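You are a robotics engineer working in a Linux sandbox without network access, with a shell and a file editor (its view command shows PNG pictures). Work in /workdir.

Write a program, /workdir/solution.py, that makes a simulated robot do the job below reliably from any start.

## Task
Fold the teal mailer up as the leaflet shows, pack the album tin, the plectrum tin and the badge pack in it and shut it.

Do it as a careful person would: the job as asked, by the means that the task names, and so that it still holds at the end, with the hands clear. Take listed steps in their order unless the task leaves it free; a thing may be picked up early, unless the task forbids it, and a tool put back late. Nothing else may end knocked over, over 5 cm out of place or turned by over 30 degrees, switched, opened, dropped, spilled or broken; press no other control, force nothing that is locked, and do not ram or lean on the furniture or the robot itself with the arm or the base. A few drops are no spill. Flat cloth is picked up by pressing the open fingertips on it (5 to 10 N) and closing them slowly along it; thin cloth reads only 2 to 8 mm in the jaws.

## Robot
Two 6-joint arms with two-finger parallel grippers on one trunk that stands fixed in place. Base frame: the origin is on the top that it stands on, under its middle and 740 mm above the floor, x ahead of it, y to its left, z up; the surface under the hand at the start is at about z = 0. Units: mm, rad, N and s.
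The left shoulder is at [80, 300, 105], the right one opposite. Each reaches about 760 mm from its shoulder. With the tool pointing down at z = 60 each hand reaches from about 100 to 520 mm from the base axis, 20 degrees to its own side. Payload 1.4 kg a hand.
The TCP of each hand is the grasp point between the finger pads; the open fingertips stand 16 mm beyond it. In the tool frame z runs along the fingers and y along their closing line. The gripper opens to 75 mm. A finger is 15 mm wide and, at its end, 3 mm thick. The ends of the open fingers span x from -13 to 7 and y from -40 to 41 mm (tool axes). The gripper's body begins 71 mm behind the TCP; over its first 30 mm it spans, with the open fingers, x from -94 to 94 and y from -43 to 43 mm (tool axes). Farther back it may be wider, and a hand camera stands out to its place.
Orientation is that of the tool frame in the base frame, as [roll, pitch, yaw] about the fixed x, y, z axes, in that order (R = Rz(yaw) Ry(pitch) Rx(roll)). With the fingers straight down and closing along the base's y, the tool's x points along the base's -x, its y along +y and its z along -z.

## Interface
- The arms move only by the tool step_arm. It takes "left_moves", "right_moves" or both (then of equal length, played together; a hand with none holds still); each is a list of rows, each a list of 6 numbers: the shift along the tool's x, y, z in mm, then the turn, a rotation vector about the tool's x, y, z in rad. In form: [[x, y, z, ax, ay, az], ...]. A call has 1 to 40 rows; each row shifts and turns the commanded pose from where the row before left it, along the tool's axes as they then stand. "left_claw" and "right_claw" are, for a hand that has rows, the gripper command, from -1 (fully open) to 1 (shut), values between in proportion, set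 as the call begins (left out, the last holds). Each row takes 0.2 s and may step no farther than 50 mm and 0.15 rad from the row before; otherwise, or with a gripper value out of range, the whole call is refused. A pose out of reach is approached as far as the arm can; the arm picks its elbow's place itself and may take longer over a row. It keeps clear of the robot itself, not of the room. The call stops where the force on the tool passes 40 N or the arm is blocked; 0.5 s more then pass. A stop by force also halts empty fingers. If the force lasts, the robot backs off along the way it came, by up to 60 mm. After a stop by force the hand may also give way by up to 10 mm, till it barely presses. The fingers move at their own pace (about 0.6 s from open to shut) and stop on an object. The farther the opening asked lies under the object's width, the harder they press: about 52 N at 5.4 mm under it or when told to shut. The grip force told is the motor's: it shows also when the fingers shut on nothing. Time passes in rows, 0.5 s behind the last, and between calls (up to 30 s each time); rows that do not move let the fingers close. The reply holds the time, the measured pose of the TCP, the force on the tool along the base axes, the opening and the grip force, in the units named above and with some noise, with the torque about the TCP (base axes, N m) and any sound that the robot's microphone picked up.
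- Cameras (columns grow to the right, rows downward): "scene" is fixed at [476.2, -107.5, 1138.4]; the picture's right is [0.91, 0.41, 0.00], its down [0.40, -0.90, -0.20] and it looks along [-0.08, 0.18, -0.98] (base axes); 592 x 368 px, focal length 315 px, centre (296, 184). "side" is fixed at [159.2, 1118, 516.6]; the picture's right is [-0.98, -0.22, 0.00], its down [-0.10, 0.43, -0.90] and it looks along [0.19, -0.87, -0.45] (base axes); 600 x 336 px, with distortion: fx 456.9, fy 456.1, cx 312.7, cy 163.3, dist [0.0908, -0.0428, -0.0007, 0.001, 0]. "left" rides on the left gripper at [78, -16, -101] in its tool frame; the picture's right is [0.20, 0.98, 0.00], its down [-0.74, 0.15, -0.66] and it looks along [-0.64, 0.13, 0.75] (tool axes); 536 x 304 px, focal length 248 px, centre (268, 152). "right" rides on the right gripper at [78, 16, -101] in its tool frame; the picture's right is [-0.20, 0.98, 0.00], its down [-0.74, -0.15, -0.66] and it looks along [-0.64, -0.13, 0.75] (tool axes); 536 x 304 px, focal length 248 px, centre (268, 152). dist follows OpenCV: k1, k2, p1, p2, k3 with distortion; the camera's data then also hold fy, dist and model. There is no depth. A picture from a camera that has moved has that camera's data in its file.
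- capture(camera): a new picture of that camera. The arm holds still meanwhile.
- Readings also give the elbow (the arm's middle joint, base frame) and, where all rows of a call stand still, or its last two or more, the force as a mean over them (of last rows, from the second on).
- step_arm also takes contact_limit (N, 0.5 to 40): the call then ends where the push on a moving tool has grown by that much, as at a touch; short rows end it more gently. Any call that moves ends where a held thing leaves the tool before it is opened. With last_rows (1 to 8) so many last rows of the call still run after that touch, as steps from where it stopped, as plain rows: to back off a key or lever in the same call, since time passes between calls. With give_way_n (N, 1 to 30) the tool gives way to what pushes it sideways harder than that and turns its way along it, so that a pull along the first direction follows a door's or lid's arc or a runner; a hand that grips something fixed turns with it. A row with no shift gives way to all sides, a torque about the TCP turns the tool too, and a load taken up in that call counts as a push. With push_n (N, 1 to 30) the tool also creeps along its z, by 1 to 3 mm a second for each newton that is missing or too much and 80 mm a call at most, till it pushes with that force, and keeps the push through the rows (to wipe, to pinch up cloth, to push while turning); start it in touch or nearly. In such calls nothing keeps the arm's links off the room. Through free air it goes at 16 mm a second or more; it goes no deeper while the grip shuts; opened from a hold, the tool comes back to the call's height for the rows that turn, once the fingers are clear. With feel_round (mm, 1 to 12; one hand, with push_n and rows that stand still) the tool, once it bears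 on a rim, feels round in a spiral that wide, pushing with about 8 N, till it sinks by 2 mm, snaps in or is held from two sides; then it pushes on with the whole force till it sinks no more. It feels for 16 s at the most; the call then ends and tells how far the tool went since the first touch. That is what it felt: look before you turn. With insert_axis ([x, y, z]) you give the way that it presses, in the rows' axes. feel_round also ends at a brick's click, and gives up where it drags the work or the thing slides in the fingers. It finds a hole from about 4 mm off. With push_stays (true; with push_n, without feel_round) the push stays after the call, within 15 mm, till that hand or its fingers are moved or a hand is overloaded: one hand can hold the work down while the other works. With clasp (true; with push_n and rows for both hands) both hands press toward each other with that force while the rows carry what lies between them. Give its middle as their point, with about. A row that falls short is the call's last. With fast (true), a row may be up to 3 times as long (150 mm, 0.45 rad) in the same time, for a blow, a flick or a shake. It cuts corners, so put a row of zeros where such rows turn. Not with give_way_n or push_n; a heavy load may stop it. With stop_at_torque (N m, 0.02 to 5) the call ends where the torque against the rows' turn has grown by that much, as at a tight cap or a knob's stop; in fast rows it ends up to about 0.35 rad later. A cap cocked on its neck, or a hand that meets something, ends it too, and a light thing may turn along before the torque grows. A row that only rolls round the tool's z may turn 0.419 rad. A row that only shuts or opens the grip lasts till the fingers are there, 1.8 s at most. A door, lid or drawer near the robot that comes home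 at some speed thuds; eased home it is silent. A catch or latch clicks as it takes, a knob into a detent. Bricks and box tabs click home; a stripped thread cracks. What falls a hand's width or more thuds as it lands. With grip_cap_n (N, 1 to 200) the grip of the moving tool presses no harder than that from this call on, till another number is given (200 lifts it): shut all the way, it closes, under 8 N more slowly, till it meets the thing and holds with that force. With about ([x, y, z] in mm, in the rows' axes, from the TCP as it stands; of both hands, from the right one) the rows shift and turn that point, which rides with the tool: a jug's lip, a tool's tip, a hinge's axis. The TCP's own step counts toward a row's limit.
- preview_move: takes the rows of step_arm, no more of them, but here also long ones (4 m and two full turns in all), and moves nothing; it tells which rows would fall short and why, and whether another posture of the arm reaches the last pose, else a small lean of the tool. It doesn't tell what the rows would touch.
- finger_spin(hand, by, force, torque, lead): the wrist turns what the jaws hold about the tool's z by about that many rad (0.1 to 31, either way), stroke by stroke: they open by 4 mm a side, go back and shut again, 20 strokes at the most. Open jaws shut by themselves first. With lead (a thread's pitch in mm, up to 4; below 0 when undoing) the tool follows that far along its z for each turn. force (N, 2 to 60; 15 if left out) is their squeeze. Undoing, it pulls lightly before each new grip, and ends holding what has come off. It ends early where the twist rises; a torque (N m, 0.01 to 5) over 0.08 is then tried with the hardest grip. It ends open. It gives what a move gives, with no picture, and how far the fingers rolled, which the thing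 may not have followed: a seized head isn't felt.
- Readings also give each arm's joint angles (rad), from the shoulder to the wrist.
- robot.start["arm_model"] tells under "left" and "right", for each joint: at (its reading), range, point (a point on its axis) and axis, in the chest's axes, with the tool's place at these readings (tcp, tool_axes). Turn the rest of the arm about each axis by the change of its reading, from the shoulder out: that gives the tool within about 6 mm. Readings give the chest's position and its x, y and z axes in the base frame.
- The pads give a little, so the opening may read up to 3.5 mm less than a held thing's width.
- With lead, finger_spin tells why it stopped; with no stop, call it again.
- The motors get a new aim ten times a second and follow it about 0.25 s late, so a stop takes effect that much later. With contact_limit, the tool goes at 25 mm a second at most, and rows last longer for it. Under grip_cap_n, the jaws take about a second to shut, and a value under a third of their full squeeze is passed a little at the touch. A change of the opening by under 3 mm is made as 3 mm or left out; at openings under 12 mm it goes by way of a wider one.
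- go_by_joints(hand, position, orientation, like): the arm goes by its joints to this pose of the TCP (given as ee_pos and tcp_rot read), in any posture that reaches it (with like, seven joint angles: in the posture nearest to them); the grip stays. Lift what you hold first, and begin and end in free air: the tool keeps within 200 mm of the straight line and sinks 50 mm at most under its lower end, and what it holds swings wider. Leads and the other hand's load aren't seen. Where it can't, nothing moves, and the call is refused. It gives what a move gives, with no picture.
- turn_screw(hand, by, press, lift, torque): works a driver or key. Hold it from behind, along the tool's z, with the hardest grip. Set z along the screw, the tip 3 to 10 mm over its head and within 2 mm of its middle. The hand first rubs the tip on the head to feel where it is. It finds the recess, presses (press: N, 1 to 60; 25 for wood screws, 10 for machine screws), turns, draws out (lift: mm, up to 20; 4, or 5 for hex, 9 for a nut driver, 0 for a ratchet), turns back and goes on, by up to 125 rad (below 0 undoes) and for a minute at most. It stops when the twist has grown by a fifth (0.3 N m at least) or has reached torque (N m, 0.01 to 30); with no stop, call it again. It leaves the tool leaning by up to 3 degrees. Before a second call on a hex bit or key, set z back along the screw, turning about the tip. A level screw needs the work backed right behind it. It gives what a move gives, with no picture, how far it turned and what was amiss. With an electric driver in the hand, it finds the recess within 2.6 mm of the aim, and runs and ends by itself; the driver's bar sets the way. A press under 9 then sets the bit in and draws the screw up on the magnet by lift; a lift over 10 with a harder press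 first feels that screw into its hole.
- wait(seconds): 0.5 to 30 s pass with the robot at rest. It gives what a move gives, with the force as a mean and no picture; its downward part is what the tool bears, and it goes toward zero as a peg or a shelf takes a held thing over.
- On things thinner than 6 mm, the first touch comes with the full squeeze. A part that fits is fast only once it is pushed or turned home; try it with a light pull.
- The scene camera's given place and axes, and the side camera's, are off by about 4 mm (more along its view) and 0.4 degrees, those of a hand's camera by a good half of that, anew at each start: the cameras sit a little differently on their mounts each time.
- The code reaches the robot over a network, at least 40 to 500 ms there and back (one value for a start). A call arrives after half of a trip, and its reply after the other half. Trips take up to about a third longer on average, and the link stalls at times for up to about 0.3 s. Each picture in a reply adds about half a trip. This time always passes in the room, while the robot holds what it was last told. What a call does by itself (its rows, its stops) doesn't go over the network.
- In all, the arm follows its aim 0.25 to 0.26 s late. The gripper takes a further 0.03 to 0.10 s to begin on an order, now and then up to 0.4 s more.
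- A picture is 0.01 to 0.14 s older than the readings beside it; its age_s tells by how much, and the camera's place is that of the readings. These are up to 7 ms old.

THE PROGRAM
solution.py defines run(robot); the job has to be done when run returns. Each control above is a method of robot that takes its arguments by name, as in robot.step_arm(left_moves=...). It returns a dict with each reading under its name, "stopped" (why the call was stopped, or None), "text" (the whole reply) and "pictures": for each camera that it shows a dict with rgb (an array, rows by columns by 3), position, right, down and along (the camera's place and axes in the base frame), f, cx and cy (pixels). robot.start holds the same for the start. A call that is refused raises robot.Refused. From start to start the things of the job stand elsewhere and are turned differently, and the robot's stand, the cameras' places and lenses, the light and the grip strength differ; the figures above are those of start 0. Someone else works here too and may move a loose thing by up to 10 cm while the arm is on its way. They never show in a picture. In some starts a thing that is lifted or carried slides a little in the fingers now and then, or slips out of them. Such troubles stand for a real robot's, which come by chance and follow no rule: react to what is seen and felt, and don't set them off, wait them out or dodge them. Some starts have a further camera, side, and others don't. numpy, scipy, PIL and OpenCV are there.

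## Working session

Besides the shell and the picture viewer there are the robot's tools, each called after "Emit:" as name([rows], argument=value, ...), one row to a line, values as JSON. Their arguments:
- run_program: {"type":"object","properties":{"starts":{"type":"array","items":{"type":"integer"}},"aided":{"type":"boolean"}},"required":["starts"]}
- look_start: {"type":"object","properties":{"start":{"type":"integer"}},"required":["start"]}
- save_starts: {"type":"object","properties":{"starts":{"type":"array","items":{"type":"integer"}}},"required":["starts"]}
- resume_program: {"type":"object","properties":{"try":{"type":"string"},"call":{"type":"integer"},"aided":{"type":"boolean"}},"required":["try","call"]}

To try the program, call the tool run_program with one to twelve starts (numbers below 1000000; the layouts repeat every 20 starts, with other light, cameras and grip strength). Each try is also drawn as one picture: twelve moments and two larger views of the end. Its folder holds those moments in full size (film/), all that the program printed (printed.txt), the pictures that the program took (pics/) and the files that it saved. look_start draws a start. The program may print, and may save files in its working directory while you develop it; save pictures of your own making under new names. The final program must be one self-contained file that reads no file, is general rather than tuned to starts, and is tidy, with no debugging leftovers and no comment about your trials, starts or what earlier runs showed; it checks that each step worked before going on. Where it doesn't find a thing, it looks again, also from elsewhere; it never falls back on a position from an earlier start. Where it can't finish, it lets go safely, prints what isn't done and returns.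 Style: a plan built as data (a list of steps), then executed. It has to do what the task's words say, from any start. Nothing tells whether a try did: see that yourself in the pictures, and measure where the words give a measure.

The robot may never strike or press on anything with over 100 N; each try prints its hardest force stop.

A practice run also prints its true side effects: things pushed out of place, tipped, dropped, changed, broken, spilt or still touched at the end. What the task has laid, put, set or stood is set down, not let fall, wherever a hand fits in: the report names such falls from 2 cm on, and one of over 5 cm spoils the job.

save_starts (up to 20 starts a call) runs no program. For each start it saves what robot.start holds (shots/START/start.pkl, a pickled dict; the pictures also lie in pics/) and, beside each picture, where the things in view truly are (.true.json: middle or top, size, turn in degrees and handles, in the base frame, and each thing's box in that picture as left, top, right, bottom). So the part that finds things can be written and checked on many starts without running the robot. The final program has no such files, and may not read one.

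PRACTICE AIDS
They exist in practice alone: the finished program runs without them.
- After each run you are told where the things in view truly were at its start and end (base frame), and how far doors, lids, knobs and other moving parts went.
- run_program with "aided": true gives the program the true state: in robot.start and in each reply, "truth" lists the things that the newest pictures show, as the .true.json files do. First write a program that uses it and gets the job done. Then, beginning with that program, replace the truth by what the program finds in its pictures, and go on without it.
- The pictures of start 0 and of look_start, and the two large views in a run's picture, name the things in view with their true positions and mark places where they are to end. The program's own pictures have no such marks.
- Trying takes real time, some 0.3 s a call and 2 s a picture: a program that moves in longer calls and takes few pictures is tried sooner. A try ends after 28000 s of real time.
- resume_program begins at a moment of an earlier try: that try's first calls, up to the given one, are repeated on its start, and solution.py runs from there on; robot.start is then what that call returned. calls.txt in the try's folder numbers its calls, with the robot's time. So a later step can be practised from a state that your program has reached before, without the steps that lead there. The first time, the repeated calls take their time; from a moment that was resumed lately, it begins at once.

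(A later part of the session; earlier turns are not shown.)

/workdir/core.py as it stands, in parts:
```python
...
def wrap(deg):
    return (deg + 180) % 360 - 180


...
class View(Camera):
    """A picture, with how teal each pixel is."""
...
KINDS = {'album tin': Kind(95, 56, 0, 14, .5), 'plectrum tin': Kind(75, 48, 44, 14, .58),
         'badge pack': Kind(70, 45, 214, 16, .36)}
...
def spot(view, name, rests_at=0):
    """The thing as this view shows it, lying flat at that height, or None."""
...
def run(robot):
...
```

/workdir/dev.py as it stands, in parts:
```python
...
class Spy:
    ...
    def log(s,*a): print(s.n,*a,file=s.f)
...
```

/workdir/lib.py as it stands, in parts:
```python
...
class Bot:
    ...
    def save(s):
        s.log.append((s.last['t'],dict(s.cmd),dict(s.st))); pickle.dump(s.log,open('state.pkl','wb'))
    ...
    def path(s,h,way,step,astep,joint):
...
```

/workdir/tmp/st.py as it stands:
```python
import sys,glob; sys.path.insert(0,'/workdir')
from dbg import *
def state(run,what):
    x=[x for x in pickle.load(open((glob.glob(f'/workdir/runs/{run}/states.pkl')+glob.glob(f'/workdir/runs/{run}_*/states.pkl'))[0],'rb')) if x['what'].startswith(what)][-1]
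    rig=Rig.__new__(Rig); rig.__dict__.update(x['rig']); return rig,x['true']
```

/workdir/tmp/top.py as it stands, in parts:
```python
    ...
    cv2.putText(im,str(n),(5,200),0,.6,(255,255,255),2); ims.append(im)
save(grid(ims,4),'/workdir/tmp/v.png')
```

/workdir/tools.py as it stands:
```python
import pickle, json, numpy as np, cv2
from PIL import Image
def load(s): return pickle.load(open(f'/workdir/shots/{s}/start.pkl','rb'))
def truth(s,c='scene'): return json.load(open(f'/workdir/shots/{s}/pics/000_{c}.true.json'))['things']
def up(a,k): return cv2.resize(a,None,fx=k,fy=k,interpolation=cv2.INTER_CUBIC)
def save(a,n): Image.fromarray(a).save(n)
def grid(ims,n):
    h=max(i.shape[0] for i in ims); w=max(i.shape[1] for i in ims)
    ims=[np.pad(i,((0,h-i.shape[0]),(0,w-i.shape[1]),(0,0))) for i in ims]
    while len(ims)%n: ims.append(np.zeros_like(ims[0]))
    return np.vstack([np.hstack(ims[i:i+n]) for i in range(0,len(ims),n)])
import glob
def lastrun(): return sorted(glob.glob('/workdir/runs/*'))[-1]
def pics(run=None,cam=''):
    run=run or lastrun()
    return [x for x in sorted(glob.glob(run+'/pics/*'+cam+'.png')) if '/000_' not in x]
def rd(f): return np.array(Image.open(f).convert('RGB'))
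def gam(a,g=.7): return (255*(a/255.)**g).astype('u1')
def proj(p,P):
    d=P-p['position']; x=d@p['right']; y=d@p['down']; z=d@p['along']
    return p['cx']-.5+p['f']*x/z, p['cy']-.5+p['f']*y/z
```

Emit:
run_program(starts=[1,8,9,13], aided=true)

```text
start 1: the program ran to its end; ended at 730 s after 423 calls; force stops 0; side effects: mo box front is still touched; picture: runs/055_start1/film.png
truly, at the start (base frame, mm): teal mailer middle [294.0, 111.0, 2.0], turned 75.0 degrees; album tin middle [399.0, -215.0, 8.0], turned 30.0 degrees; teal mailer inside top [290.0, 112.0, 3.0], turned 75.0 degrees; plectrum tin middle [449.0, -325.0, 8.0], turned 87.0 degrees; badge pack middle [525.0, -218.0, 8.0], turned 129.0 degrees; teal mailer right inner wall middle [348.0, 318.0, 2.0], turned to 0.0 degrees (shut 90.0, open 0.0); teal mailer right wall top middle [338.0, 280.0, 2.0], turned to 0.0 degrees (shut 90.0, open 0.0); teal mailer right outer wall middle [328.0, 241.0, 2.0], turned to -0.0 degrees (shut 90.0, open 0.0); teal mailer right front ear middle [416.0, 204.0, 2.0], turned to -0.0 degrees (shut 90.0, open 0.0); teal mailer right back ear middle [233.0, 252.0, 2.0], turned to 0.0 degrees (shut 90.0, open 0.0); teal mailer front wall middle [386.0, 87.0, 2.0], turned to 0.0 degrees (shut 90.0, open 0.0); teal mailer back wall middle [201.0, 135.0, 2.0], turned to -0.0 degrees (shut 90.0, open 0.0); teal mailer left inner wall middle [240.0, -96.0, 2.0], turned to 0.0 degrees (shut 90.0, open 0.0); teal mailer right lid wing middle [140.0, 269.0, 2.0], turned to 0.0 degrees (shut 90.0, open 0.0); teal mailer left front ear middle [354.0, -30.0, 2.0], turned to -0.0 degrees (shut 90.0, open 0.0); teal mailer left wall top middle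 [250.0, -58.0, 2.0], turned to 0.0 degrees (shut 90.0, open 0.0)
truly, at the end (base frame, mm): teal mailer middle [322.0, -9.0, 2.0], turned -92.0 degrees; album tin middle [499.0, -413.0, 8.0], turned 0.0 degrees; teal mailer inside top [326.0, -9.0, 3.0], turned -92.0 degrees; plectrum tin middle [396.0, -413.0, 8.0], turned 0.0 degrees; badge pack middle [286.0, -417.0, 8.0], turned -179.0 degrees; teal mailer left front ear middle [292.0, 90.0, 39.0], turned to 85.1 degrees (shut 90.0, open 0.0); teal mailer front wall middle [261.0, -6.0, 38.0], turned to 86.3 degrees (shut 90.0, open 0.0); teal mailer left back ear middle [362.0, 85.0, 39.0], turned to 88.5 degrees (shut 90.0, open 0.0); teal mailer left outer wall middle [328.0, 126.0, 2.0], turned to 0.4 degrees (shut 90.0, open 0.0); teal mailer back wall middle [384.0, -11.0, 38.0], turned to 85.8 degrees (shut 90.0, open 0.0); teal mailer right inner wall middle [316.0, -170.0, 62.0], turned to 63.0 degrees (shut 90.0, open 0.0); teal mailer left wall top middle [330.0, 166.0, 3.0], turned to 0.7 degrees (shut 90.0, open 0.0); teal mailer right front ear middle [284.0, -104.0, 39.0], turned to 84.6 degrees (shut 90.0, open 0.0); teal mailer right wall top middle [316.0, -179.0, 26.0], turned to 28.0 degrees (shut 90.0, open 0.0); teal mailer lid middle [391.0, -12.0, 132.0], turned to 0.1 degrees (shut 90.0, open 0.0); teal mailer left lid wing middle [396.0, 103.0, 132.0], turned to 0.1 degrees (shut 90.0, open 0.0)
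truly, parts that move: teal mailer right inner wall turns from 90 (shut) to 0 (open) degrees: 0 at the start, -0.1 to 124 on the way, 63 at the end; teal mailer right wall top turns from 90 (shut) to 0 (open) degrees: 0 at the start, -0.1 to 67.3 on the way, 28 at the end; teal mailer right outer wall turns from 90 (shut) to 0 (open) degrees: -0 at the start, -0 to 90.5 on the way, 17.3 at the end; teal mailer right front ear turns from 90 (shut) to 0 (open) degrees: -0 at the start, -34.9 to 163.8 on the way, 84.6 at the end; teal mailer right back ear turns from 90 (shut) to 0 (open) degrees: 0 at the start, -54.4 to 171.6 on the way, 88.4 at the end; teal mailer front wall turns from 90 (shut) to 0 (open) degrees: 0 at the start, -0.1 to 149.5 on the way, 86.3 at the end; teal mailer back wall turns from 90 (shut) to 0 (open) degrees: -0 at the start, -0 to 156.3 on the way, 85.8 at the end; teal mailer left inner wall turns from 90 (shut) to 0 (open) degrees: 0 at the start, 0 to 0.1 on the way, -0 at the end
!343 the tabs of the right wall did not click.
!423 the cameras do not make out the right top and the right inner.
FAILED roll the right wall
423 F=86 B=86 T=19 lFE=85 lBE=88 rFE=85 rBE=88 rWg=9 rO=17 rW=28 rI=63 @322,-9,0,-92

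start 8: the program ran to its end; ended at 782 s after 408 calls; force stops 0; side effects: mo box front is still touched; mo box lid is still touched; picture: runs/055_start8/film.png
truly, at the start (base frame, mm): teal mailer middle [257.0, 158.0, 2.0], turned 8.0 degrees; album tin middle [126.0, -158.0, 8.0], turned 173.0 degrees; teal mailer inside top [257.0, 162.0, 3.0], turned 8.0 degrees; plectrum tin middle [274.0, -218.0, 8.0], turned 149.0 degrees; badge pack middle [250.0, -64.0, 8.0], turned -37.0 degrees; teal mailer right outer wall middle [391.0, 176.0, 2.0], turned to -0.0 degrees (shut 90.0, open 0.0); teal mailer right back ear middle [365.0, 267.0, 2.0], turned to 0.0 degrees (shut 90.0, open 0.0); teal mailer right wall top middle [431.0, 181.0, 2.0], turned to 0.0 degrees (shut 90.0, open 0.0); teal mailer right inner wall middle [470.0, 187.0, 2.0], turned to 0.0 degrees (shut 90.0, open 0.0); teal mailer right front ear middle [390.0, 81.0, 2.0], turned to -0.0 degrees (shut 90.0, open 0.0); teal mailer right lid wing middle [345.0, 361.0, 2.0], turned to 0.0 degrees (shut 90.0, open 0.0); teal mailer back wall middle [244.0, 252.0, 2.0], turned to -0.0 degrees (shut 90.0, open 0.0); teal mailer front wall middle [270.0, 63.0, 2.0], turned to 0.0 degrees (shut 90.0, open 0.0); teal mailer lid middle [232.0, 345.0, 2.0], turned to -0.0 degrees (shut 90.0, open 0.0); teal mailer left back ear middle [124.0, 235.0, 2.0], turned to 0.0 degrees (shut 90.0, open 0.0); teal mailer tuck flap middle [220.0, 435.0, 2.0], turned to -0.0 degrees (shut 90.0, open 0.0)
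truly, at the end (base frame, mm): teal mailer middle [343.0, -44.0, 2.0], turned -86.0 degrees; album tin middle [340.0, -46.0, 11.0], turned -176.0 degrees; teal mailer inside top [347.0, -44.0, 3.0], turned -86.0 degrees; plectrum tin middle [340.0, -45.0, 27.0], turned -176.0 degrees; badge pack middle [342.0, -46.0, 43.0], turned -174.0 degrees; teal mailer tuck flap middle [289.0, -48.0, 72.0], turned to 101.6 degrees (shut 90.0, open 0.0); teal mailer lid middle [346.0, -44.0, 90.0], turned to 73.5 degrees (shut 90.0, open 0.0); teal mailer left wall top middle [337.0, 51.0, 75.0], turned to 80.7 degrees (shut 90.0, open 0.0); teal mailer left lid wing middle [333.0, 36.0, 64.0], turned to 103.1 degrees (shut 90.0, open 0.0); teal mailer right lid wing middle [344.0, -132.0, 64.0], turned to 88.9 degrees (shut 90.0, open 0.0); teal mailer right wall top middle [349.0, -139.0, 75.0], turned to 81.6 degrees (shut 90.0, open 0.0); teal mailer right front ear middle [316.0, -141.0, 37.0], turned to 89.5 degrees (shut 90.0, open 0.0); teal mailer front wall middle [283.0, -48.0, 38.0], turned to 88.3 degrees (shut 90.0, open 0.0); teal mailer left front ear middle [303.0, 49.0, 37.0], turned to 89.5 degrees (shut 90.0, open 0.0); teal mailer right inner wall middle [349.0, -135.0, 40.0], turned to 97.8 degrees (shut 90.0, open 0.0); teal mailer left inner wall middle [337.0, 47.0, 40.0], turned to 98.6 degrees (shut 90.0, open 0.0)
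truly, parts that move: teal mailer right outer wall turns from 90 (shut) to 0 (open) degrees: -0 at the start, -0 to 90.3 on the way, 89.7 at the end; teal mailer right back ear turns from 90 (shut) to 0 (open) degrees: 0 at the start, -50 to 171.8 on the way, 89.5 at the end; teal mailer right wall top turns from 90 (shut) to 0 (open) degrees: 0 at the start, 0 to 97.9 on the way, 81.6 at the end; teal mailer right inner wall turns from 90 (shut) to 0 (open) degrees: 0 at the start, 0 to 106 on the way, 97.8 at the end; teal mailer right front ear turns from 90 (shut) to 0 (open) degrees: -0 at the start, -35.3 to 164.1 on the way, 89.5 at the end; teal mailer right lid wing turns from 90 (shut) to 0 (open) degrees: 0 at the start, 0 to 106.3 on the way, 88.9 at the end; teal mailer back wall turns from 90 (shut) to 0 (open) degrees: -0 at the start, -0 to 154.7 on the way, 90.7 at the end; teal mailer front wall turns from 90 (shut) to 0 (open) degrees: 0 at the start, -0.2 to 149.6 on the way, 88.3 at the end
!394 the right hand cannot reach [ 317. -182.  190.].
!408 the right hand cannot reach [ 317. -182.  190.].
FAILED tuck the flap in and shut the lid
408 F=88 B=91 L=74 T=102 lFE=90 lBE=90 lWg=103 lO=90 lW=81 lI=99 rFE=90 rBE=90 rWg=89 rO=90 rW=82 rI=98 @343,-44,0,-86

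start 9: the program ran to its end; ended at 110 s after 67 calls; force stops 0; side effects: none; picture: runs/055_start9/film.png
truly, at the start (base frame, mm): teal mailer middle [393.0, 31.0, 2.0], turned -4.0 degrees; album tin middle [478.0, -208.0, 8.0], turned 162.0 degrees; teal mailer inside top [393.0, 35.0, 3.0], turned -4.0 degrees; plectrum tin middle [409.0, -322.0, 8.0], turned 169.0 degrees; badge pack middle [220.0, -146.0, 8.0], turned 78.0 degrees; teal mailer tuck flap middle [410.0, 310.0, 2.0], turned to -0.0 degrees (shut 90.0, open 0.0); teal mailer lid middle [404.0, 220.0, 2.0], turned to -0.0 degrees (shut 90.0, open 0.0); teal mailer left lid wing middle [290.0, 227.0, 2.0], turned to 0.0 degrees (shut 90.0, open 0.0); teal mailer right lid wing middle [518.0, 213.0, 2.0], turned to 0.0 degrees (shut 90.0, open 0.0); teal mailer back wall middle [399.0, 127.0, 2.0], turned to -0.0 degrees (shut 90.0, open 0.0); teal mailer left back ear middle [277.0, 133.0, 2.0], turned to 0.0 degrees (shut 90.0, open 0.0); teal mailer right back ear middle [520.0, 118.0, 2.0], turned to 0.0 degrees (shut 90.0, open 0.0); teal mailer front wall middle [387.0, -64.0, 2.0], turned to 0.0 degrees (shut 90.0, open 0.0); teal mailer right front ear middle [508.0, -70.0, 2.0], turned to -0.0 degrees (shut 90.0, open 0.0); teal mailer left front ear middle [266.0, -55.0, 2.0], turned to -0.0 degrees (shut 90.0, open 0.0); mailer leaflet middle [629.0, 505.0, 133.0], turned -90.0 degrees
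truly, at the end (base frame, mm): teal mailer middle [393.0, 31.0, 2.0], turned -4.0 degrees; album tin middle [478.0, -424.0, 8.0], turned -180.0 degrees; teal mailer inside top [393.0, 35.0, 3.0], turned -4.0 degrees; plectrum tin middle [276.0, -420.0, 8.0], turned -180.0 degrees; badge pack middle [162.0, -110.0, 8.0], turned 70.0 degrees; teal mailer left outer wall middle [258.0, 39.0, 2.0], turned to -0.0 degrees (shut 90.0, open 0.0); teal mailer left front ear middle [266.0, -55.0, 2.0], turned to -0.0 degrees (shut 90.0, open 0.0); teal mailer left wall top middle [218.0, 42.0, 2.0], turned to 0.0 degrees (shut 90.0, open 0.0); teal mailer front wall middle [387.0, -64.0, 2.0], turned to 0.0 degrees (shut 90.0, open 0.0); teal mailer left inner wall middle [179.0, 44.0, 2.0], turned to 0.0 degrees (shut 90.0, open 0.0); teal mailer left back ear middle [277.0, 133.0, 2.0], turned to 0.0 degrees (shut 90.0, open 0.0); teal mailer back wall middle [399.0, 127.0, 2.0], turned to -0.0 degrees (shut 90.0, open 0.0); teal mailer tuck flap middle [410.0, 310.0, 2.0], turned to -0.0 degrees (shut 90.0, open 0.0); teal mailer right front ear middle [508.0, -70.0, 2.0], turned to -0.0 degrees (shut 90.0, open 0.0); teal mailer left lid wing middle [290.0, 227.0, 2.0], turned to 0.0 degrees (shut 90.0, open 0.0); teal mailer right outer wall middle [527.0, 23.0, 2.0], turned to -0.0 degrees (shut 90.0, open 0.0)
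truly, parts that move: teal mailer tuck flap turns from 90 (shut) to 0 (open) degrees: -0 at the start, -0 to -0 on the way, -0 at the end; teal mailer lid turns from 90 (shut) to 0 (open) degrees: -0 at the start, -0 to -0 on the way, -0 at the end; teal mailer left lid wing turns from 90 (shut) to 0 (open) degrees: 0 at the start, 0 to 0 on the way, 0 at the end; teal mailer right lid wing turns from 90 (shut) to 0 (open) degrees: 0 at the start, 0 to 0 on the way, 0 at the end; teal mailer back wall turns from 90 (shut) to 0 (open) degrees: -0 at the start, -0 to -0 on the way, -0 at the end; teal mailer left back ear turns from 90 (shut) to 0 (open) degrees: 0 at the start, 0 to 0 on the way, 0 at the end; teal mailer right back ear turns from 90 (shut) to 0 (open) degrees: 0 at the start, 0 to 0 on the way, 0 at the end; teal mailer front wall turns from 90 (shut) to 0 (open) degrees: 0 at the start, 0 to 0 on the way, 0 at the end
!49 the badge pack is not between the fingers.
!67 the badge pack is not to be seen.
FAILED lay the things aside
67  @393,31,0,-4

start 13: the program ran to its end; ended at 628 s after 307 calls; force stops 0; side effects: none; picture: runs/055_start13/film.png
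truly, at the start (base frame, mm): teal mailer middle [221.0, 106.0, 2.0], turned -137.0 degrees; album tin middle [172.0, -215.0, 8.0], turned 159.0 degrees; teal mailer inside top [224.0, 103.0, 3.0], turned -137.0 degrees; plectrum tin middle [321.0, -294.0, 8.0], turned -130.0 degrees; badge pack middle [573.0, -65.0, 8.0], turned 34.0 degrees; teal mailer left inner wall middle [378.0, 251.0, 2.0], turned to 0.0 degrees (shut 90.0, open 0.0); teal mailer left wall top middle [350.0, 225.0, 2.0], turned to 0.0 degrees (shut 90.0, open 0.0); teal mailer left outer wall middle [320.0, 198.0, 2.0], turned to -0.0 degrees (shut 90.0, open 0.0); teal mailer left front ear middle [246.0, 258.0, 2.0], turned to -0.0 degrees (shut 90.0, open 0.0); teal mailer left back ear middle [374.0, 119.0, 2.0], turned to 0.0 degrees (shut 90.0, open 0.0); teal mailer tuck flap middle [411.0, -99.0, 2.0], turned to -0.0 degrees (shut 90.0, open 0.0); teal mailer right lid wing middle [266.0, -110.0, 2.0], turned to 0.0 degrees (shut 90.0, open 0.0); teal mailer left lid wing middle [434.0, 45.0, 2.0], turned to 0.0 degrees (shut 90.0, open 0.0); teal mailer lid middle [350.0, -33.0, 2.0], turned to -0.0 degrees (shut 90.0, open 0.0); teal mailer front wall middle [157.0, 176.0, 2.0], turned to 0.0 degrees (shut 90.0, open 0.0); teal mailer back wall middle [286.0, 36.0, 2.0], turned to -0.0 degrees (shut 90.0, open 0.0)
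truly, at the end (base frame, mm): teal mailer middle [346.0, -95.0, 2.0], turned 0.0 degrees; album tin middle [380.0, -424.0, 8.0], turned -180.0 degrees; teal mailer inside top [346.0, -91.0, 3.0], turned 0.0 degrees; plectrum tin middle [488.0, -424.0, 8.0], turned 179.0 degrees; badge pack middle [273.0, -422.0, 8.0], turned -1.0 degrees; teal mailer lid middle [346.0, 6.0, 85.0], turned to 89.5 degrees (shut 90.0, open 0.0); teal mailer tuck flap middle [346.0, -32.0, 166.0], turned to 1.8 degrees (shut 90.0, open 0.0); teal mailer left lid wing middle [232.0, 11.0, 87.0], turned to -9.6 degrees (shut 90.0, open 0.0); teal mailer back wall middle [346.0, -3.0, 17.0], turned to 25.4 degrees (shut 90.0, open 0.0); teal mailer left back ear middle [225.0, -4.0, 17.0], turned to 0.3 degrees (shut 90.0, open 0.0); teal mailer left front ear middle [225.0, -173.0, 32.0], turned to -15.7 degrees (shut 90.0, open 0.0); teal mailer right lid wing middle [460.0, 10.0, 86.0], turned to -9.6 degrees (shut 90.0, open 0.0); teal mailer front wall middle [345.0, -167.0, 36.0], turned to 68.3 degrees (shut 90.0, open 0.0); teal mailer left outer wall middle [211.0, -94.0, 2.0], turned to -0.0 degrees (shut 90.0, open 0.0); teal mailer right back ear middle [467.0, -5.0, 16.0], turned to 0.1 degrees (shut 90.0, open 0.0); teal mailer left wall top middle [171.0, -94.0, 2.0], turned to 1.2 degrees (shut 90.0, open 0.0)
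truly, parts that move: teal mailer left inner wall turns from 90 (shut) to 0 (open) degrees: 0 at the start, 0 to 0.2 on the way, 0 at the end; teal mailer left wall top turns from 90 (shut) to 0 (open) degrees: 0 at the start, 0 to 1.6 on the way, 1.2 at the end; teal mailer left outer wall turns from 90 (shut) to 0 (open) degrees: -0 at the start, -0.1 to 0.6 on the way, -0 at the end; teal mailer left front ear turns from 90 (shut) to 0 (open) degrees: -0 at the start, -39.5 to 0.2 on the way, -15.7 at the end; teal mailer left back ear turns from 90 (shut) to 0 (open) degrees: 0 at the start, 0 to 0.4 on the way, 0.3 at the end; teal mailer tuck flap turns from 90 (shut) to 0 (open) degrees: -0 at the start, -8.2 to 47.2 on the way, 1.8 at the end; teal mailer right lid wing turns from 90 (shut) to 0 (open) degrees: 0 at the start, -23.3 to 0.1 on the way, -9.6 at the end; teal mailer left lid wing turns from 90 (shut) to 0 (open) degrees: 0 at the start, -23.3 to 0.1 on the way, -9.6 at the end
!266 the cameras do not make out the back and the left back ear and the right back ear and the lid and the right wing and the tuck and the right outer and the right top and the right inner.
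!307 the mailer does not stay put.
FAILED fold up the back wall
307 F=68 B=25 L=90 T=2 lFE=-16 lWg=-10 rFE=-16 rWg=-10 @346,-95,0,0
```

```bash
cd /workdir; cat > L <<'E'
#!/bin/bash
# L run[_startN] [from-call] [to-call] : compact log
f=$(ls -d /workdir/runs/$1 /workdir/runs/$1_* 2>/dev/null|head -1)/log.txt
awk -v a=${2:-0} -v b=${3:-99999} '($1+0>=a && $1+0<=b) || $1+0==0 && a==0' $f | grep -vE "${SKIP:-vantage  |go_home>travel}" | sed -E 's/[a-z_>]*>([a-z_]+>[a-z_]+) /\1 /; s/-0([],])/0\1/g' | cut -c1-${W:-230}
E
sed -i "s#run=glob.glob(f'/workdir/runs/{sys.argv\[1\]}_\*')\[0\]#run=(glob.glob(f'/workdir/runs/{sys.argv[1]}')+glob.glob(f'/workdir/runs/{sys.argv[1]}_*'))[0]#" V
sed -i "s#glob.glob(f'/workdir/runs/{run}_\*/states.pkl')\[0\]#(glob.glob(f'/workdir/runs/{run}/states.pkl')+glob.glob(f'/workdir/runs/{run}_*/states.pkl'))[0]#" tmp/st.py
sed -i "s#for f in glob.glob(f'/workdir/runs/{r}_\*/states.pkl')#for f in glob.glob(f'/workdir/runs/{r}*/states.pkl')#" dev.py
grep -E "##|!!" runs/055_start*/log.txt | cut -c6-150 | grep -E "END|!!"; ./L 055_start9 18 70
```

```text
055_start1/log.txt:343 !! Trying to roll the right wall: the tabs of the right wall did not click.
055_start1/log.txt:423 !! Trying to roll the right wall: the cameras do not make out the right top and the right inner.
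055_start1/log.txt:423 ## END t=730 cpu=94 F=86 B=86 T=19 lFE=85 lBE=88 rFE=85 rBE=88 rWg=9 rO=17 rW=28 rI=63 @322,-9,0,-92
055_start13/log.txt:266 !! Trying to fold up the back wall: the cameras do not make out the back and the left back ear and the right back ear and
055_start13/log.txt:307 !! Trying to fold up the back wall: the mailer does not stay put.
055_start13/log.txt:307 ## END t=627 cpu=133 F=68 B=25 L=90 T=2 lFE=-16 lWg=-10 rFE=-16 rWg=-10 @346,-95,0,0
055_start8/log.txt:394 !! Trying to tuck the flap in and shut the lid: the right hand cannot reach [ 317. -182.  190.].
055_start8/log.txt:408 !! Trying to tuck the flap in and shut the lid: the right hand cannot reach [ 317. -182.  190.].
055_start8/log.txt:408 ## END t=782 cpu=76 F=88 B=91 L=74 T=102 lFE=90 lBE=90 lWg=103 lO=90 lW=81 lI=99 rFE=90 rBE=90 rWg=89 rO=90 rW=82 rI=98 @3
055_start9/log.txt:49 !! Trying to lay the things aside: the badge pack is not between the fingers.
055_start9/log.txt:67 !! Trying to lay the things aside: the badge pack is not to be seen.
055_start9/log.txt:67 ## END t=109 cpu=14  @393,31,0,-4
22 pick>travel  r[105,-233,73] e[-1,2,-1] F[-5,-1,-1] w74.9 
24 lay_aside>pick  r[113,-235,5] e[0,0,1] F[1,1,2] w74.9 
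25 pick>grip  r[113,-235,5] e[0,0,1] F[-1,-1,3] w55.1 
26 lay_aside>pick  r[113,-236,48] e[0,0,-6] F[-2,1,-2] 
27 lay_aside>travel  r[127,-447,51] e[-1,-3,0] F[-6,2,-2] 
28 lay_aside  r[128,-447,7] e[0,-3,1] F[2,0,2] 
29 release>grip  r[128,-447,7] e[-1,-3,1] F[0,0,2] w68.0 
30 lay_aside  r[128,-446,61] e[0,-2,-5] F[2,0,-2] 
33 pick>travel  r[42,-354,74] e[1,1,0] F[3,-1,1] w74.9 
35 lay_aside>pick  r[44,-349,4] e[-1,1,0] F[0,0,2] w68.0 
36 pick>grip  r[45,-350,4] e[0,1,0] F[-1,0,2] w46.9 
37 lay_aside>pick  r[44,-350,51] e[-1,1,-3] F[-2,1,-3] 
38 lay_aside>travel  r[-80,-458,50] e[1,-2,0] F[4,-1,0] 
39 lay_aside  r[-82,-458,4] e[-1,-2,-1] F[0,2,3] 
40 release>grip  r[-83,-458,4] e[-2,-2,-1] F[0,0,1] w60.1 
41 lay_aside  r[-81,-457,65] e[0,-1,-1] F[0,-1,-4] 
44 pick>travel  r[-161,-183,74] e[1,0,0] F[3,1,0] w74.9 
46 lay_aside>pick  r[-158,-191,14] e[1,-2,10] F[1,-1,16] w65.0 
47 pick>grip  r[-161,-195,1] e[-1,-6,-3] F[-1,0,1] w0.0 
48 pick>grip  r[-161,-195,0] e[-2,-6,-4] F[0,-1,2] w74.9 
49 lay_aside>pick  r[-158,-191,73] e[2,-2,-1] F[0,0,-2] 
49 !! Trying to lay the things aside: the badge pack is not between the fingers.
53 locate>travel  r[-146,-220,128] e[1,-1,-2] F[-1,-1,-2] w74.9 
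56 locate>travel  r[22,-211,130] e[0,-2,0] F[-2,-1,-1] w74.9 
59 locate>travel  r[-133,-441,129] e[2,-2,-1] F[3,-1,2] w74.9 
62 locate>travel  r[32,-428,129] e[-3,2,-1] F[-5,2,-2] w74.9 
65 locate>travel  r[-89,-35,130] e[-1,0,0] F[-3,-4,-2] w74.9 
67 !! Trying to lay the things aside: the badge pack is not to be seen.
67 ## END t=109 cpu=14  @393,31,0,-4
```

```bash
cd /workdir && ls runs/055_start9/ runs/055_start9/pics | tr '\n' ' '; tail -32 runs/055_start9/calls.txt | cut -c1-110; cat > P <<'E'
#!/usr/bin/env python
"""P run glob.. : pictures of a run -> tmp/v.png"""
import sys,glob; sys.path.insert(0,'/workdir')
from dbg import *
run=(glob.glob(f'/workdir/runs/{sys.argv[1]}')+glob.glob(f'/workdir/runs/{sys.argv[1]}_*'))[0]; ims=[]
for g in sys.argv[2:]:
    for f in sorted(glob.glob(f'{run}/pics/*{g}*.png')+glob.glob(f'{run}/pics/*{g}*.jpg')):
        im=cv2.imread(f)[...,::-1].copy(); cv2.putText(im,f.split('/')[-1][:-4],(4,14),0,.5,(255,255,0),1); ims.append(im)
save(grid(ims,2 if len(ims)<=6 else 3),'/workdir/tmp/v.png')
E
chmod +x P
```

```text
runs/055_start9/: calls.txt film film.png log.txt looks pics printed.txt solution.py states.pkl  runs/055_start9/pics: 000_left.json 000_left.png 000_right.json 000_right.png 000_scene.json 000_scene.png 000_side.json 000_side.png 003_scene.json 003_scene.png 006_left.json 006_left.png 009_left.json 009_left.png 011_left.json 011_left.png 016_right.json 016_right.png 019_right.json 019_right.png 022_right.json 022_right.png 024_scene.json 024_scene.png 025_scene.json 025_scene.png 026_scene.json 026_scene.png 027_scene.json 027_scene.png 029_right.json 029_right.png 039_right.json 039_right.png 040_scene.json 040_scene.png 042_right.json 042_right.png 052_right.json 052_right.png 053_scene.json 053_scene.png 055_right.json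 055_right.png 062_scene.json 062_scene.png 063_scene.json 063_scene.png 064_scene.json 064_scene.png 066_right.json 066_right.png 067_scene.json 067_scene.png 069_right.json 069_right.png 070_scene.json 070_scene.png 072_right.json 072_right.png 073_scene.json 073_scene.png 075_right.json 075_right.png 076_scene.json 076_scene.png 078_right.json 078_right.png 079_scene.json 079_scene.png 36 71.7 s step_arm
37 73.2 s step_arm
38 75.4 s step_arm
39 77.1 s step_arm
40 78.6 s step_arm
41 80.0 s step_arm
42 80.2 s capture
43 80.7 s capture
44 84.4 s step_arm
45 84.6 s capture
46 87.0 s step_arm
47 88.7 s step_arm
48 90.4 s step_arm
49 92.1 s step_arm
50 92.3 s capture
51 92.6 s capture
52 92.9 s capture
53 96.1 s step_arm
54 96.3 s capture
55 96.5 s capture
56 98.8 s step_arm
57 99.0 s capture
58 99.2 s capture
59 102.3 s step_arm
60 102.5 s capture
61 102.8 s capture
62 105.0 s step_arm
63 105.2 s capture
64 105.5 s capture
65 109.2 s step_arm
66 109.4 s capture
67 109.6 s capture
```

```bash
cd /workdir && ./P 055_start9 053_ 055_ 062_ 066_ 076_ 079_
```

```text
(no output)
```

View /workdir/tmp/v.png

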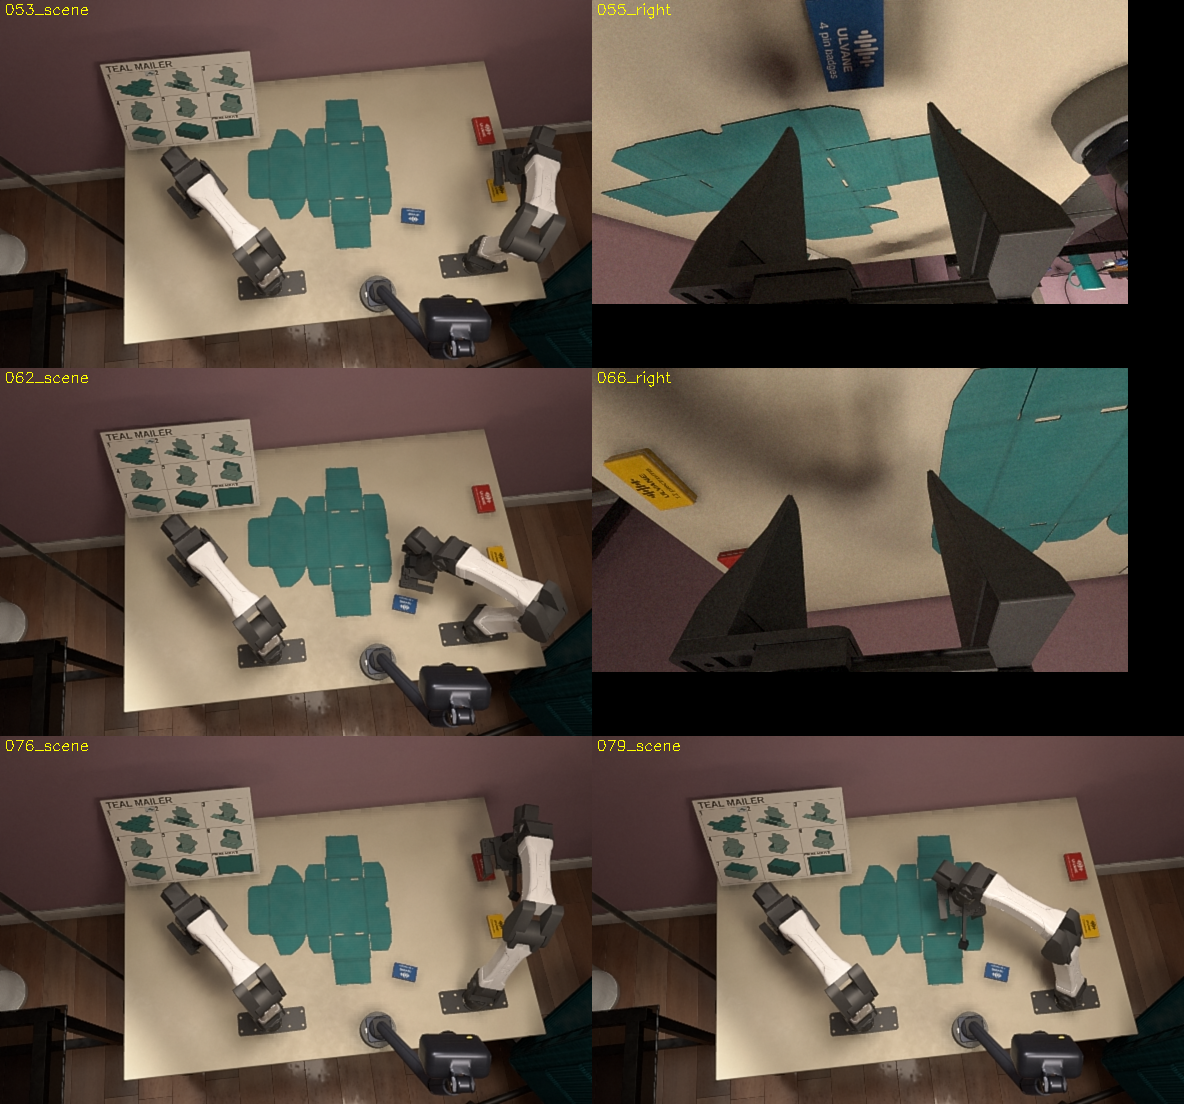

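```bash
cd /workdir && cat tools.py | head -40; cat dbg.py; cat runs/055_start9/pics/079_scene.json | head -c 600
```

```text
import pickle, json, numpy as np, cv2
from PIL import Image
def load(s): return pickle.load(open(f'/workdir/shots/{s}/start.pkl','rb'))
def truth(s,c='scene'): return json.load(open(f'/workdir/shots/{s}/pics/000_{c}.true.json'))['things']
def up(a,k): return cv2.resize(a,None,fx=k,fy=k,interpolation=cv2.INTER_CUBIC)
def save(a,n): Image.fromarray(a).save(n)
def grid(ims,n):
    h=max(i.shape[0] for i in ims); w=max(i.shape[1] for i in ims)
    ims=[np.pad(i,((0,h-i.shape[0]),(0,w-i.shape[1]),(0,0))) for i in ims]
    while len(ims)%n: ims.append(np.zeros_like(ims[0]))
    return np.vstack([np.hstack(ims[i:i+n]) for i in range(0,len(ims),n)])
import glob
def lastrun(): return sorted(glob.glob('/workdir/runs/*'))[-1]
def pics(run=None,cam=''):
    run=run or lastrun()
    return [x for x in sorted(glob.glob(run+'/pics/*'+cam+'.png')) if '/000_' not in x]
def rd(f): return np.array(Image.open(f).convert('RGB'))
def gam(a,g=.7): return (255*(a/255.)**g).astype('u1')
def proj(p,P):
    d=P-p['position']; x=d@p['right']; y=d@p['down']; z=d@p['along']
    return p['cx']-.5+p['f']*x/z, p['cy']-.5+p['f']*y/z
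from core import *
import pickle
from tools import up,grid,save,gam
np.set_printoptions(precision=1,suppress=True,linewidth=170)
NAME={'front':'front wall','back':'back wall','lid':'lid','tuck':'tuck flap'}
SHORT={'front':'F','back':'B','lid':'L','tuck':'T'}
for h in HANDS:
    for a,b,c in (('front ear','front ear','FE'),('back ear','back ear','BE'),('wing','lid wing','Wg'),('outer','outer wall','O'),('top','wall top','W'),('inner','inner wall','I')): NAME[h+' '+a]=h+' '+b; SHORT[h+' '+a]=h[0]+c
def true_mailer(truth,old=None):
    T={t['name']:t for t in truth}; ang=dict(old.angles) if old else {k:0. for k in CREASES}
    ang.update({k:T['teal mailer '+v]['now'] for k,v in NAME.items() if 'teal mailer '+v in T})
    if 'teal mailer' not in T: return old.folded(ang) if old else None
    m=T['teal mailer']; return Mailer(vec(*m['centre'][:2],m['centre'][2]-2),rz(m['yaw']),ang)
def overlay(v,m,k=2):
    E=Edges(v,m); off=E.offsets(6)
    im=up(gam(v.rgb),k).copy(); v.evidence(v.teal>0); edge=cv2.morphologyEx(v.covered.astype('u1'),cv2.MORPH_GRADIENT,np.ones((2,2)))
    im[cv2.resize(edge,None,fx=k,fy=k,interpolation=0)>0]=(80,80,255)
    for p,a,o in zip(E.pixels,E.across,off):
        q=lambda x:tuple((((x+.5)*k-.5)*4).round().astype(int))
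        cv2.circle(im,q(p),3*k,(255,0,0) if abs(o)>2 else (255,255,0),-1,16,2)
        if np.isfinite(o) and abs(o)>2: cv2.line(im,q(p),q(p+a*o),(255,0,255),1,16,2)
    return im if v.name=='scene' else im[::-1,::-1].copy()
{"position": [-151.7, 247.3, 1502.4], "right": [-0.104, -0.9946, 0.0], "down": [-0.9411, 0.0984, -0.3234], "along": [0.3216, -0.0336, -0.9463], "f": 505.5, "cx": 296.0, "cy": 184.0, "age_s": 0.043}
```

```bash
cd /workdir && cat > tmp/sp.py <<'E'
import sys,json,glob; sys.path.insert(0,'/workdir')
from dbg import *
from tools import rd
def view(f):
    p=json.load(open(f[:-4]+'.json')); p['rgb']=rd(f); v=View(f[:-4].split('_')[-1],p); v.balls=(np.array([[0,0,-900.]]),np.array([1.])); return v
if __name__=='__main__':
    ims=[]
    for n in ('053','062','076','079'):
        v=view(f'runs/055_start9/pics/{n}_scene.png'); k=KINDS['badge pack']
        hue, sat, val = cv2.split(cv2.cvtColor(cv2.blur(v.rgb, (2, 2), anchor=(0, 0)).astype(np.float32) / 255, cv2.COLOR_RGB2HSV))
        mask=(np.abs(wrap(hue - k.hue)) < k.spread) & (sat > k.saturation) & (val > .1)
        it=spot(v,'badge pack'); print(n,it and (it.centre,it.yaw))
        sl=np.s_[200:255,385:430]
        ims+=[cv2.resize(v.rgb[sl],None,fx=6,fy=6,interpolation=0),cv2.resize(np.dstack([mask[sl]*255]*3).astype('u1'),None,fx=6,fy=6,interpolation=0)]
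    print(hue[228:246:2,392:418:2].round()); print(sat[228:246:2,392:418:2].round(1))
    save(grid(ims,4),'tmp/v.png')
E
python tmp/sp.py
```

```text
053 None
062 None
076 None
079 None
[[ 35. 217. 215. 215. 215. 218. 227.   0.  28.  31.  33.  34.  35.]
 [ 35. 215. 214. 214. 214. 214. 216. 215. 217. 218. 223. 231.  28.]
 [ 37. 214. 214. 214. 215. 216. 215. 214. 215. 214. 214. 215. 229.]
 [240. 215. 214. 214. 213. 215. 215. 214. 214. 213. 214. 214. 228.]
 [219. 214. 214. 215. 216. 216. 213. 214. 215. 214. 214. 215.   0.]
 [217. 215. 214. 214. 216. 222. 210. 217. 216. 214. 213. 216.  27.]
 [ 24. 217. 216. 215. 215. 218. 215. 216. 215. 213. 214. 217.  31.]
 [ 33.  34.  32.  28.   0. 220. 219. 215. 215. 214. 214. 218.  33.]
 [ 34.  35.  35.  35.  34.  34.  35.  33.  30. 218. 217. 260.  35.]]
[[0.2 0.3 0.5 0.4 0.2 0.2 0.1 0.  0.1 0.1 0.2 0.2 0.2]
 [0.1 0.4 0.6 0.5 0.3 0.3 0.3 0.3 0.3 0.2 0.2 0.1 0.1]
 [0.1 0.5 0.6 0.5 0.2 0.2 0.3 0.4 0.4 0.4 0.4 0.5 0.1]
 [0.  0.5 0.6 0.5 0.3 0.2 0.2 0.2 0.2 0.4 0.6 0.5 0. ]
 [0.1 0.5 0.6 0.5 0.2 0.2 0.2 0.3 0.4 0.5 0.6 0.5 0. ]
 [0.2 0.5 0.5 0.5 0.2 0.1 0.  0.1 0.2 0.6 0.6 0.5 0.1]
 [0.1 0.2 0.4 0.4 0.4 0.2 0.2 0.2 0.3 0.6 0.6 0.4 0.1]
 [0.2 0.2 0.2 0.1 0.  0.1 0.2 0.3 0.5 0.5 0.5 0.3 0.2]
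 [0.3 0.2 0.2 0.2 0.2 0.2 0.2 0.1 0.  0.1 0.3 0.  0.2]]
```

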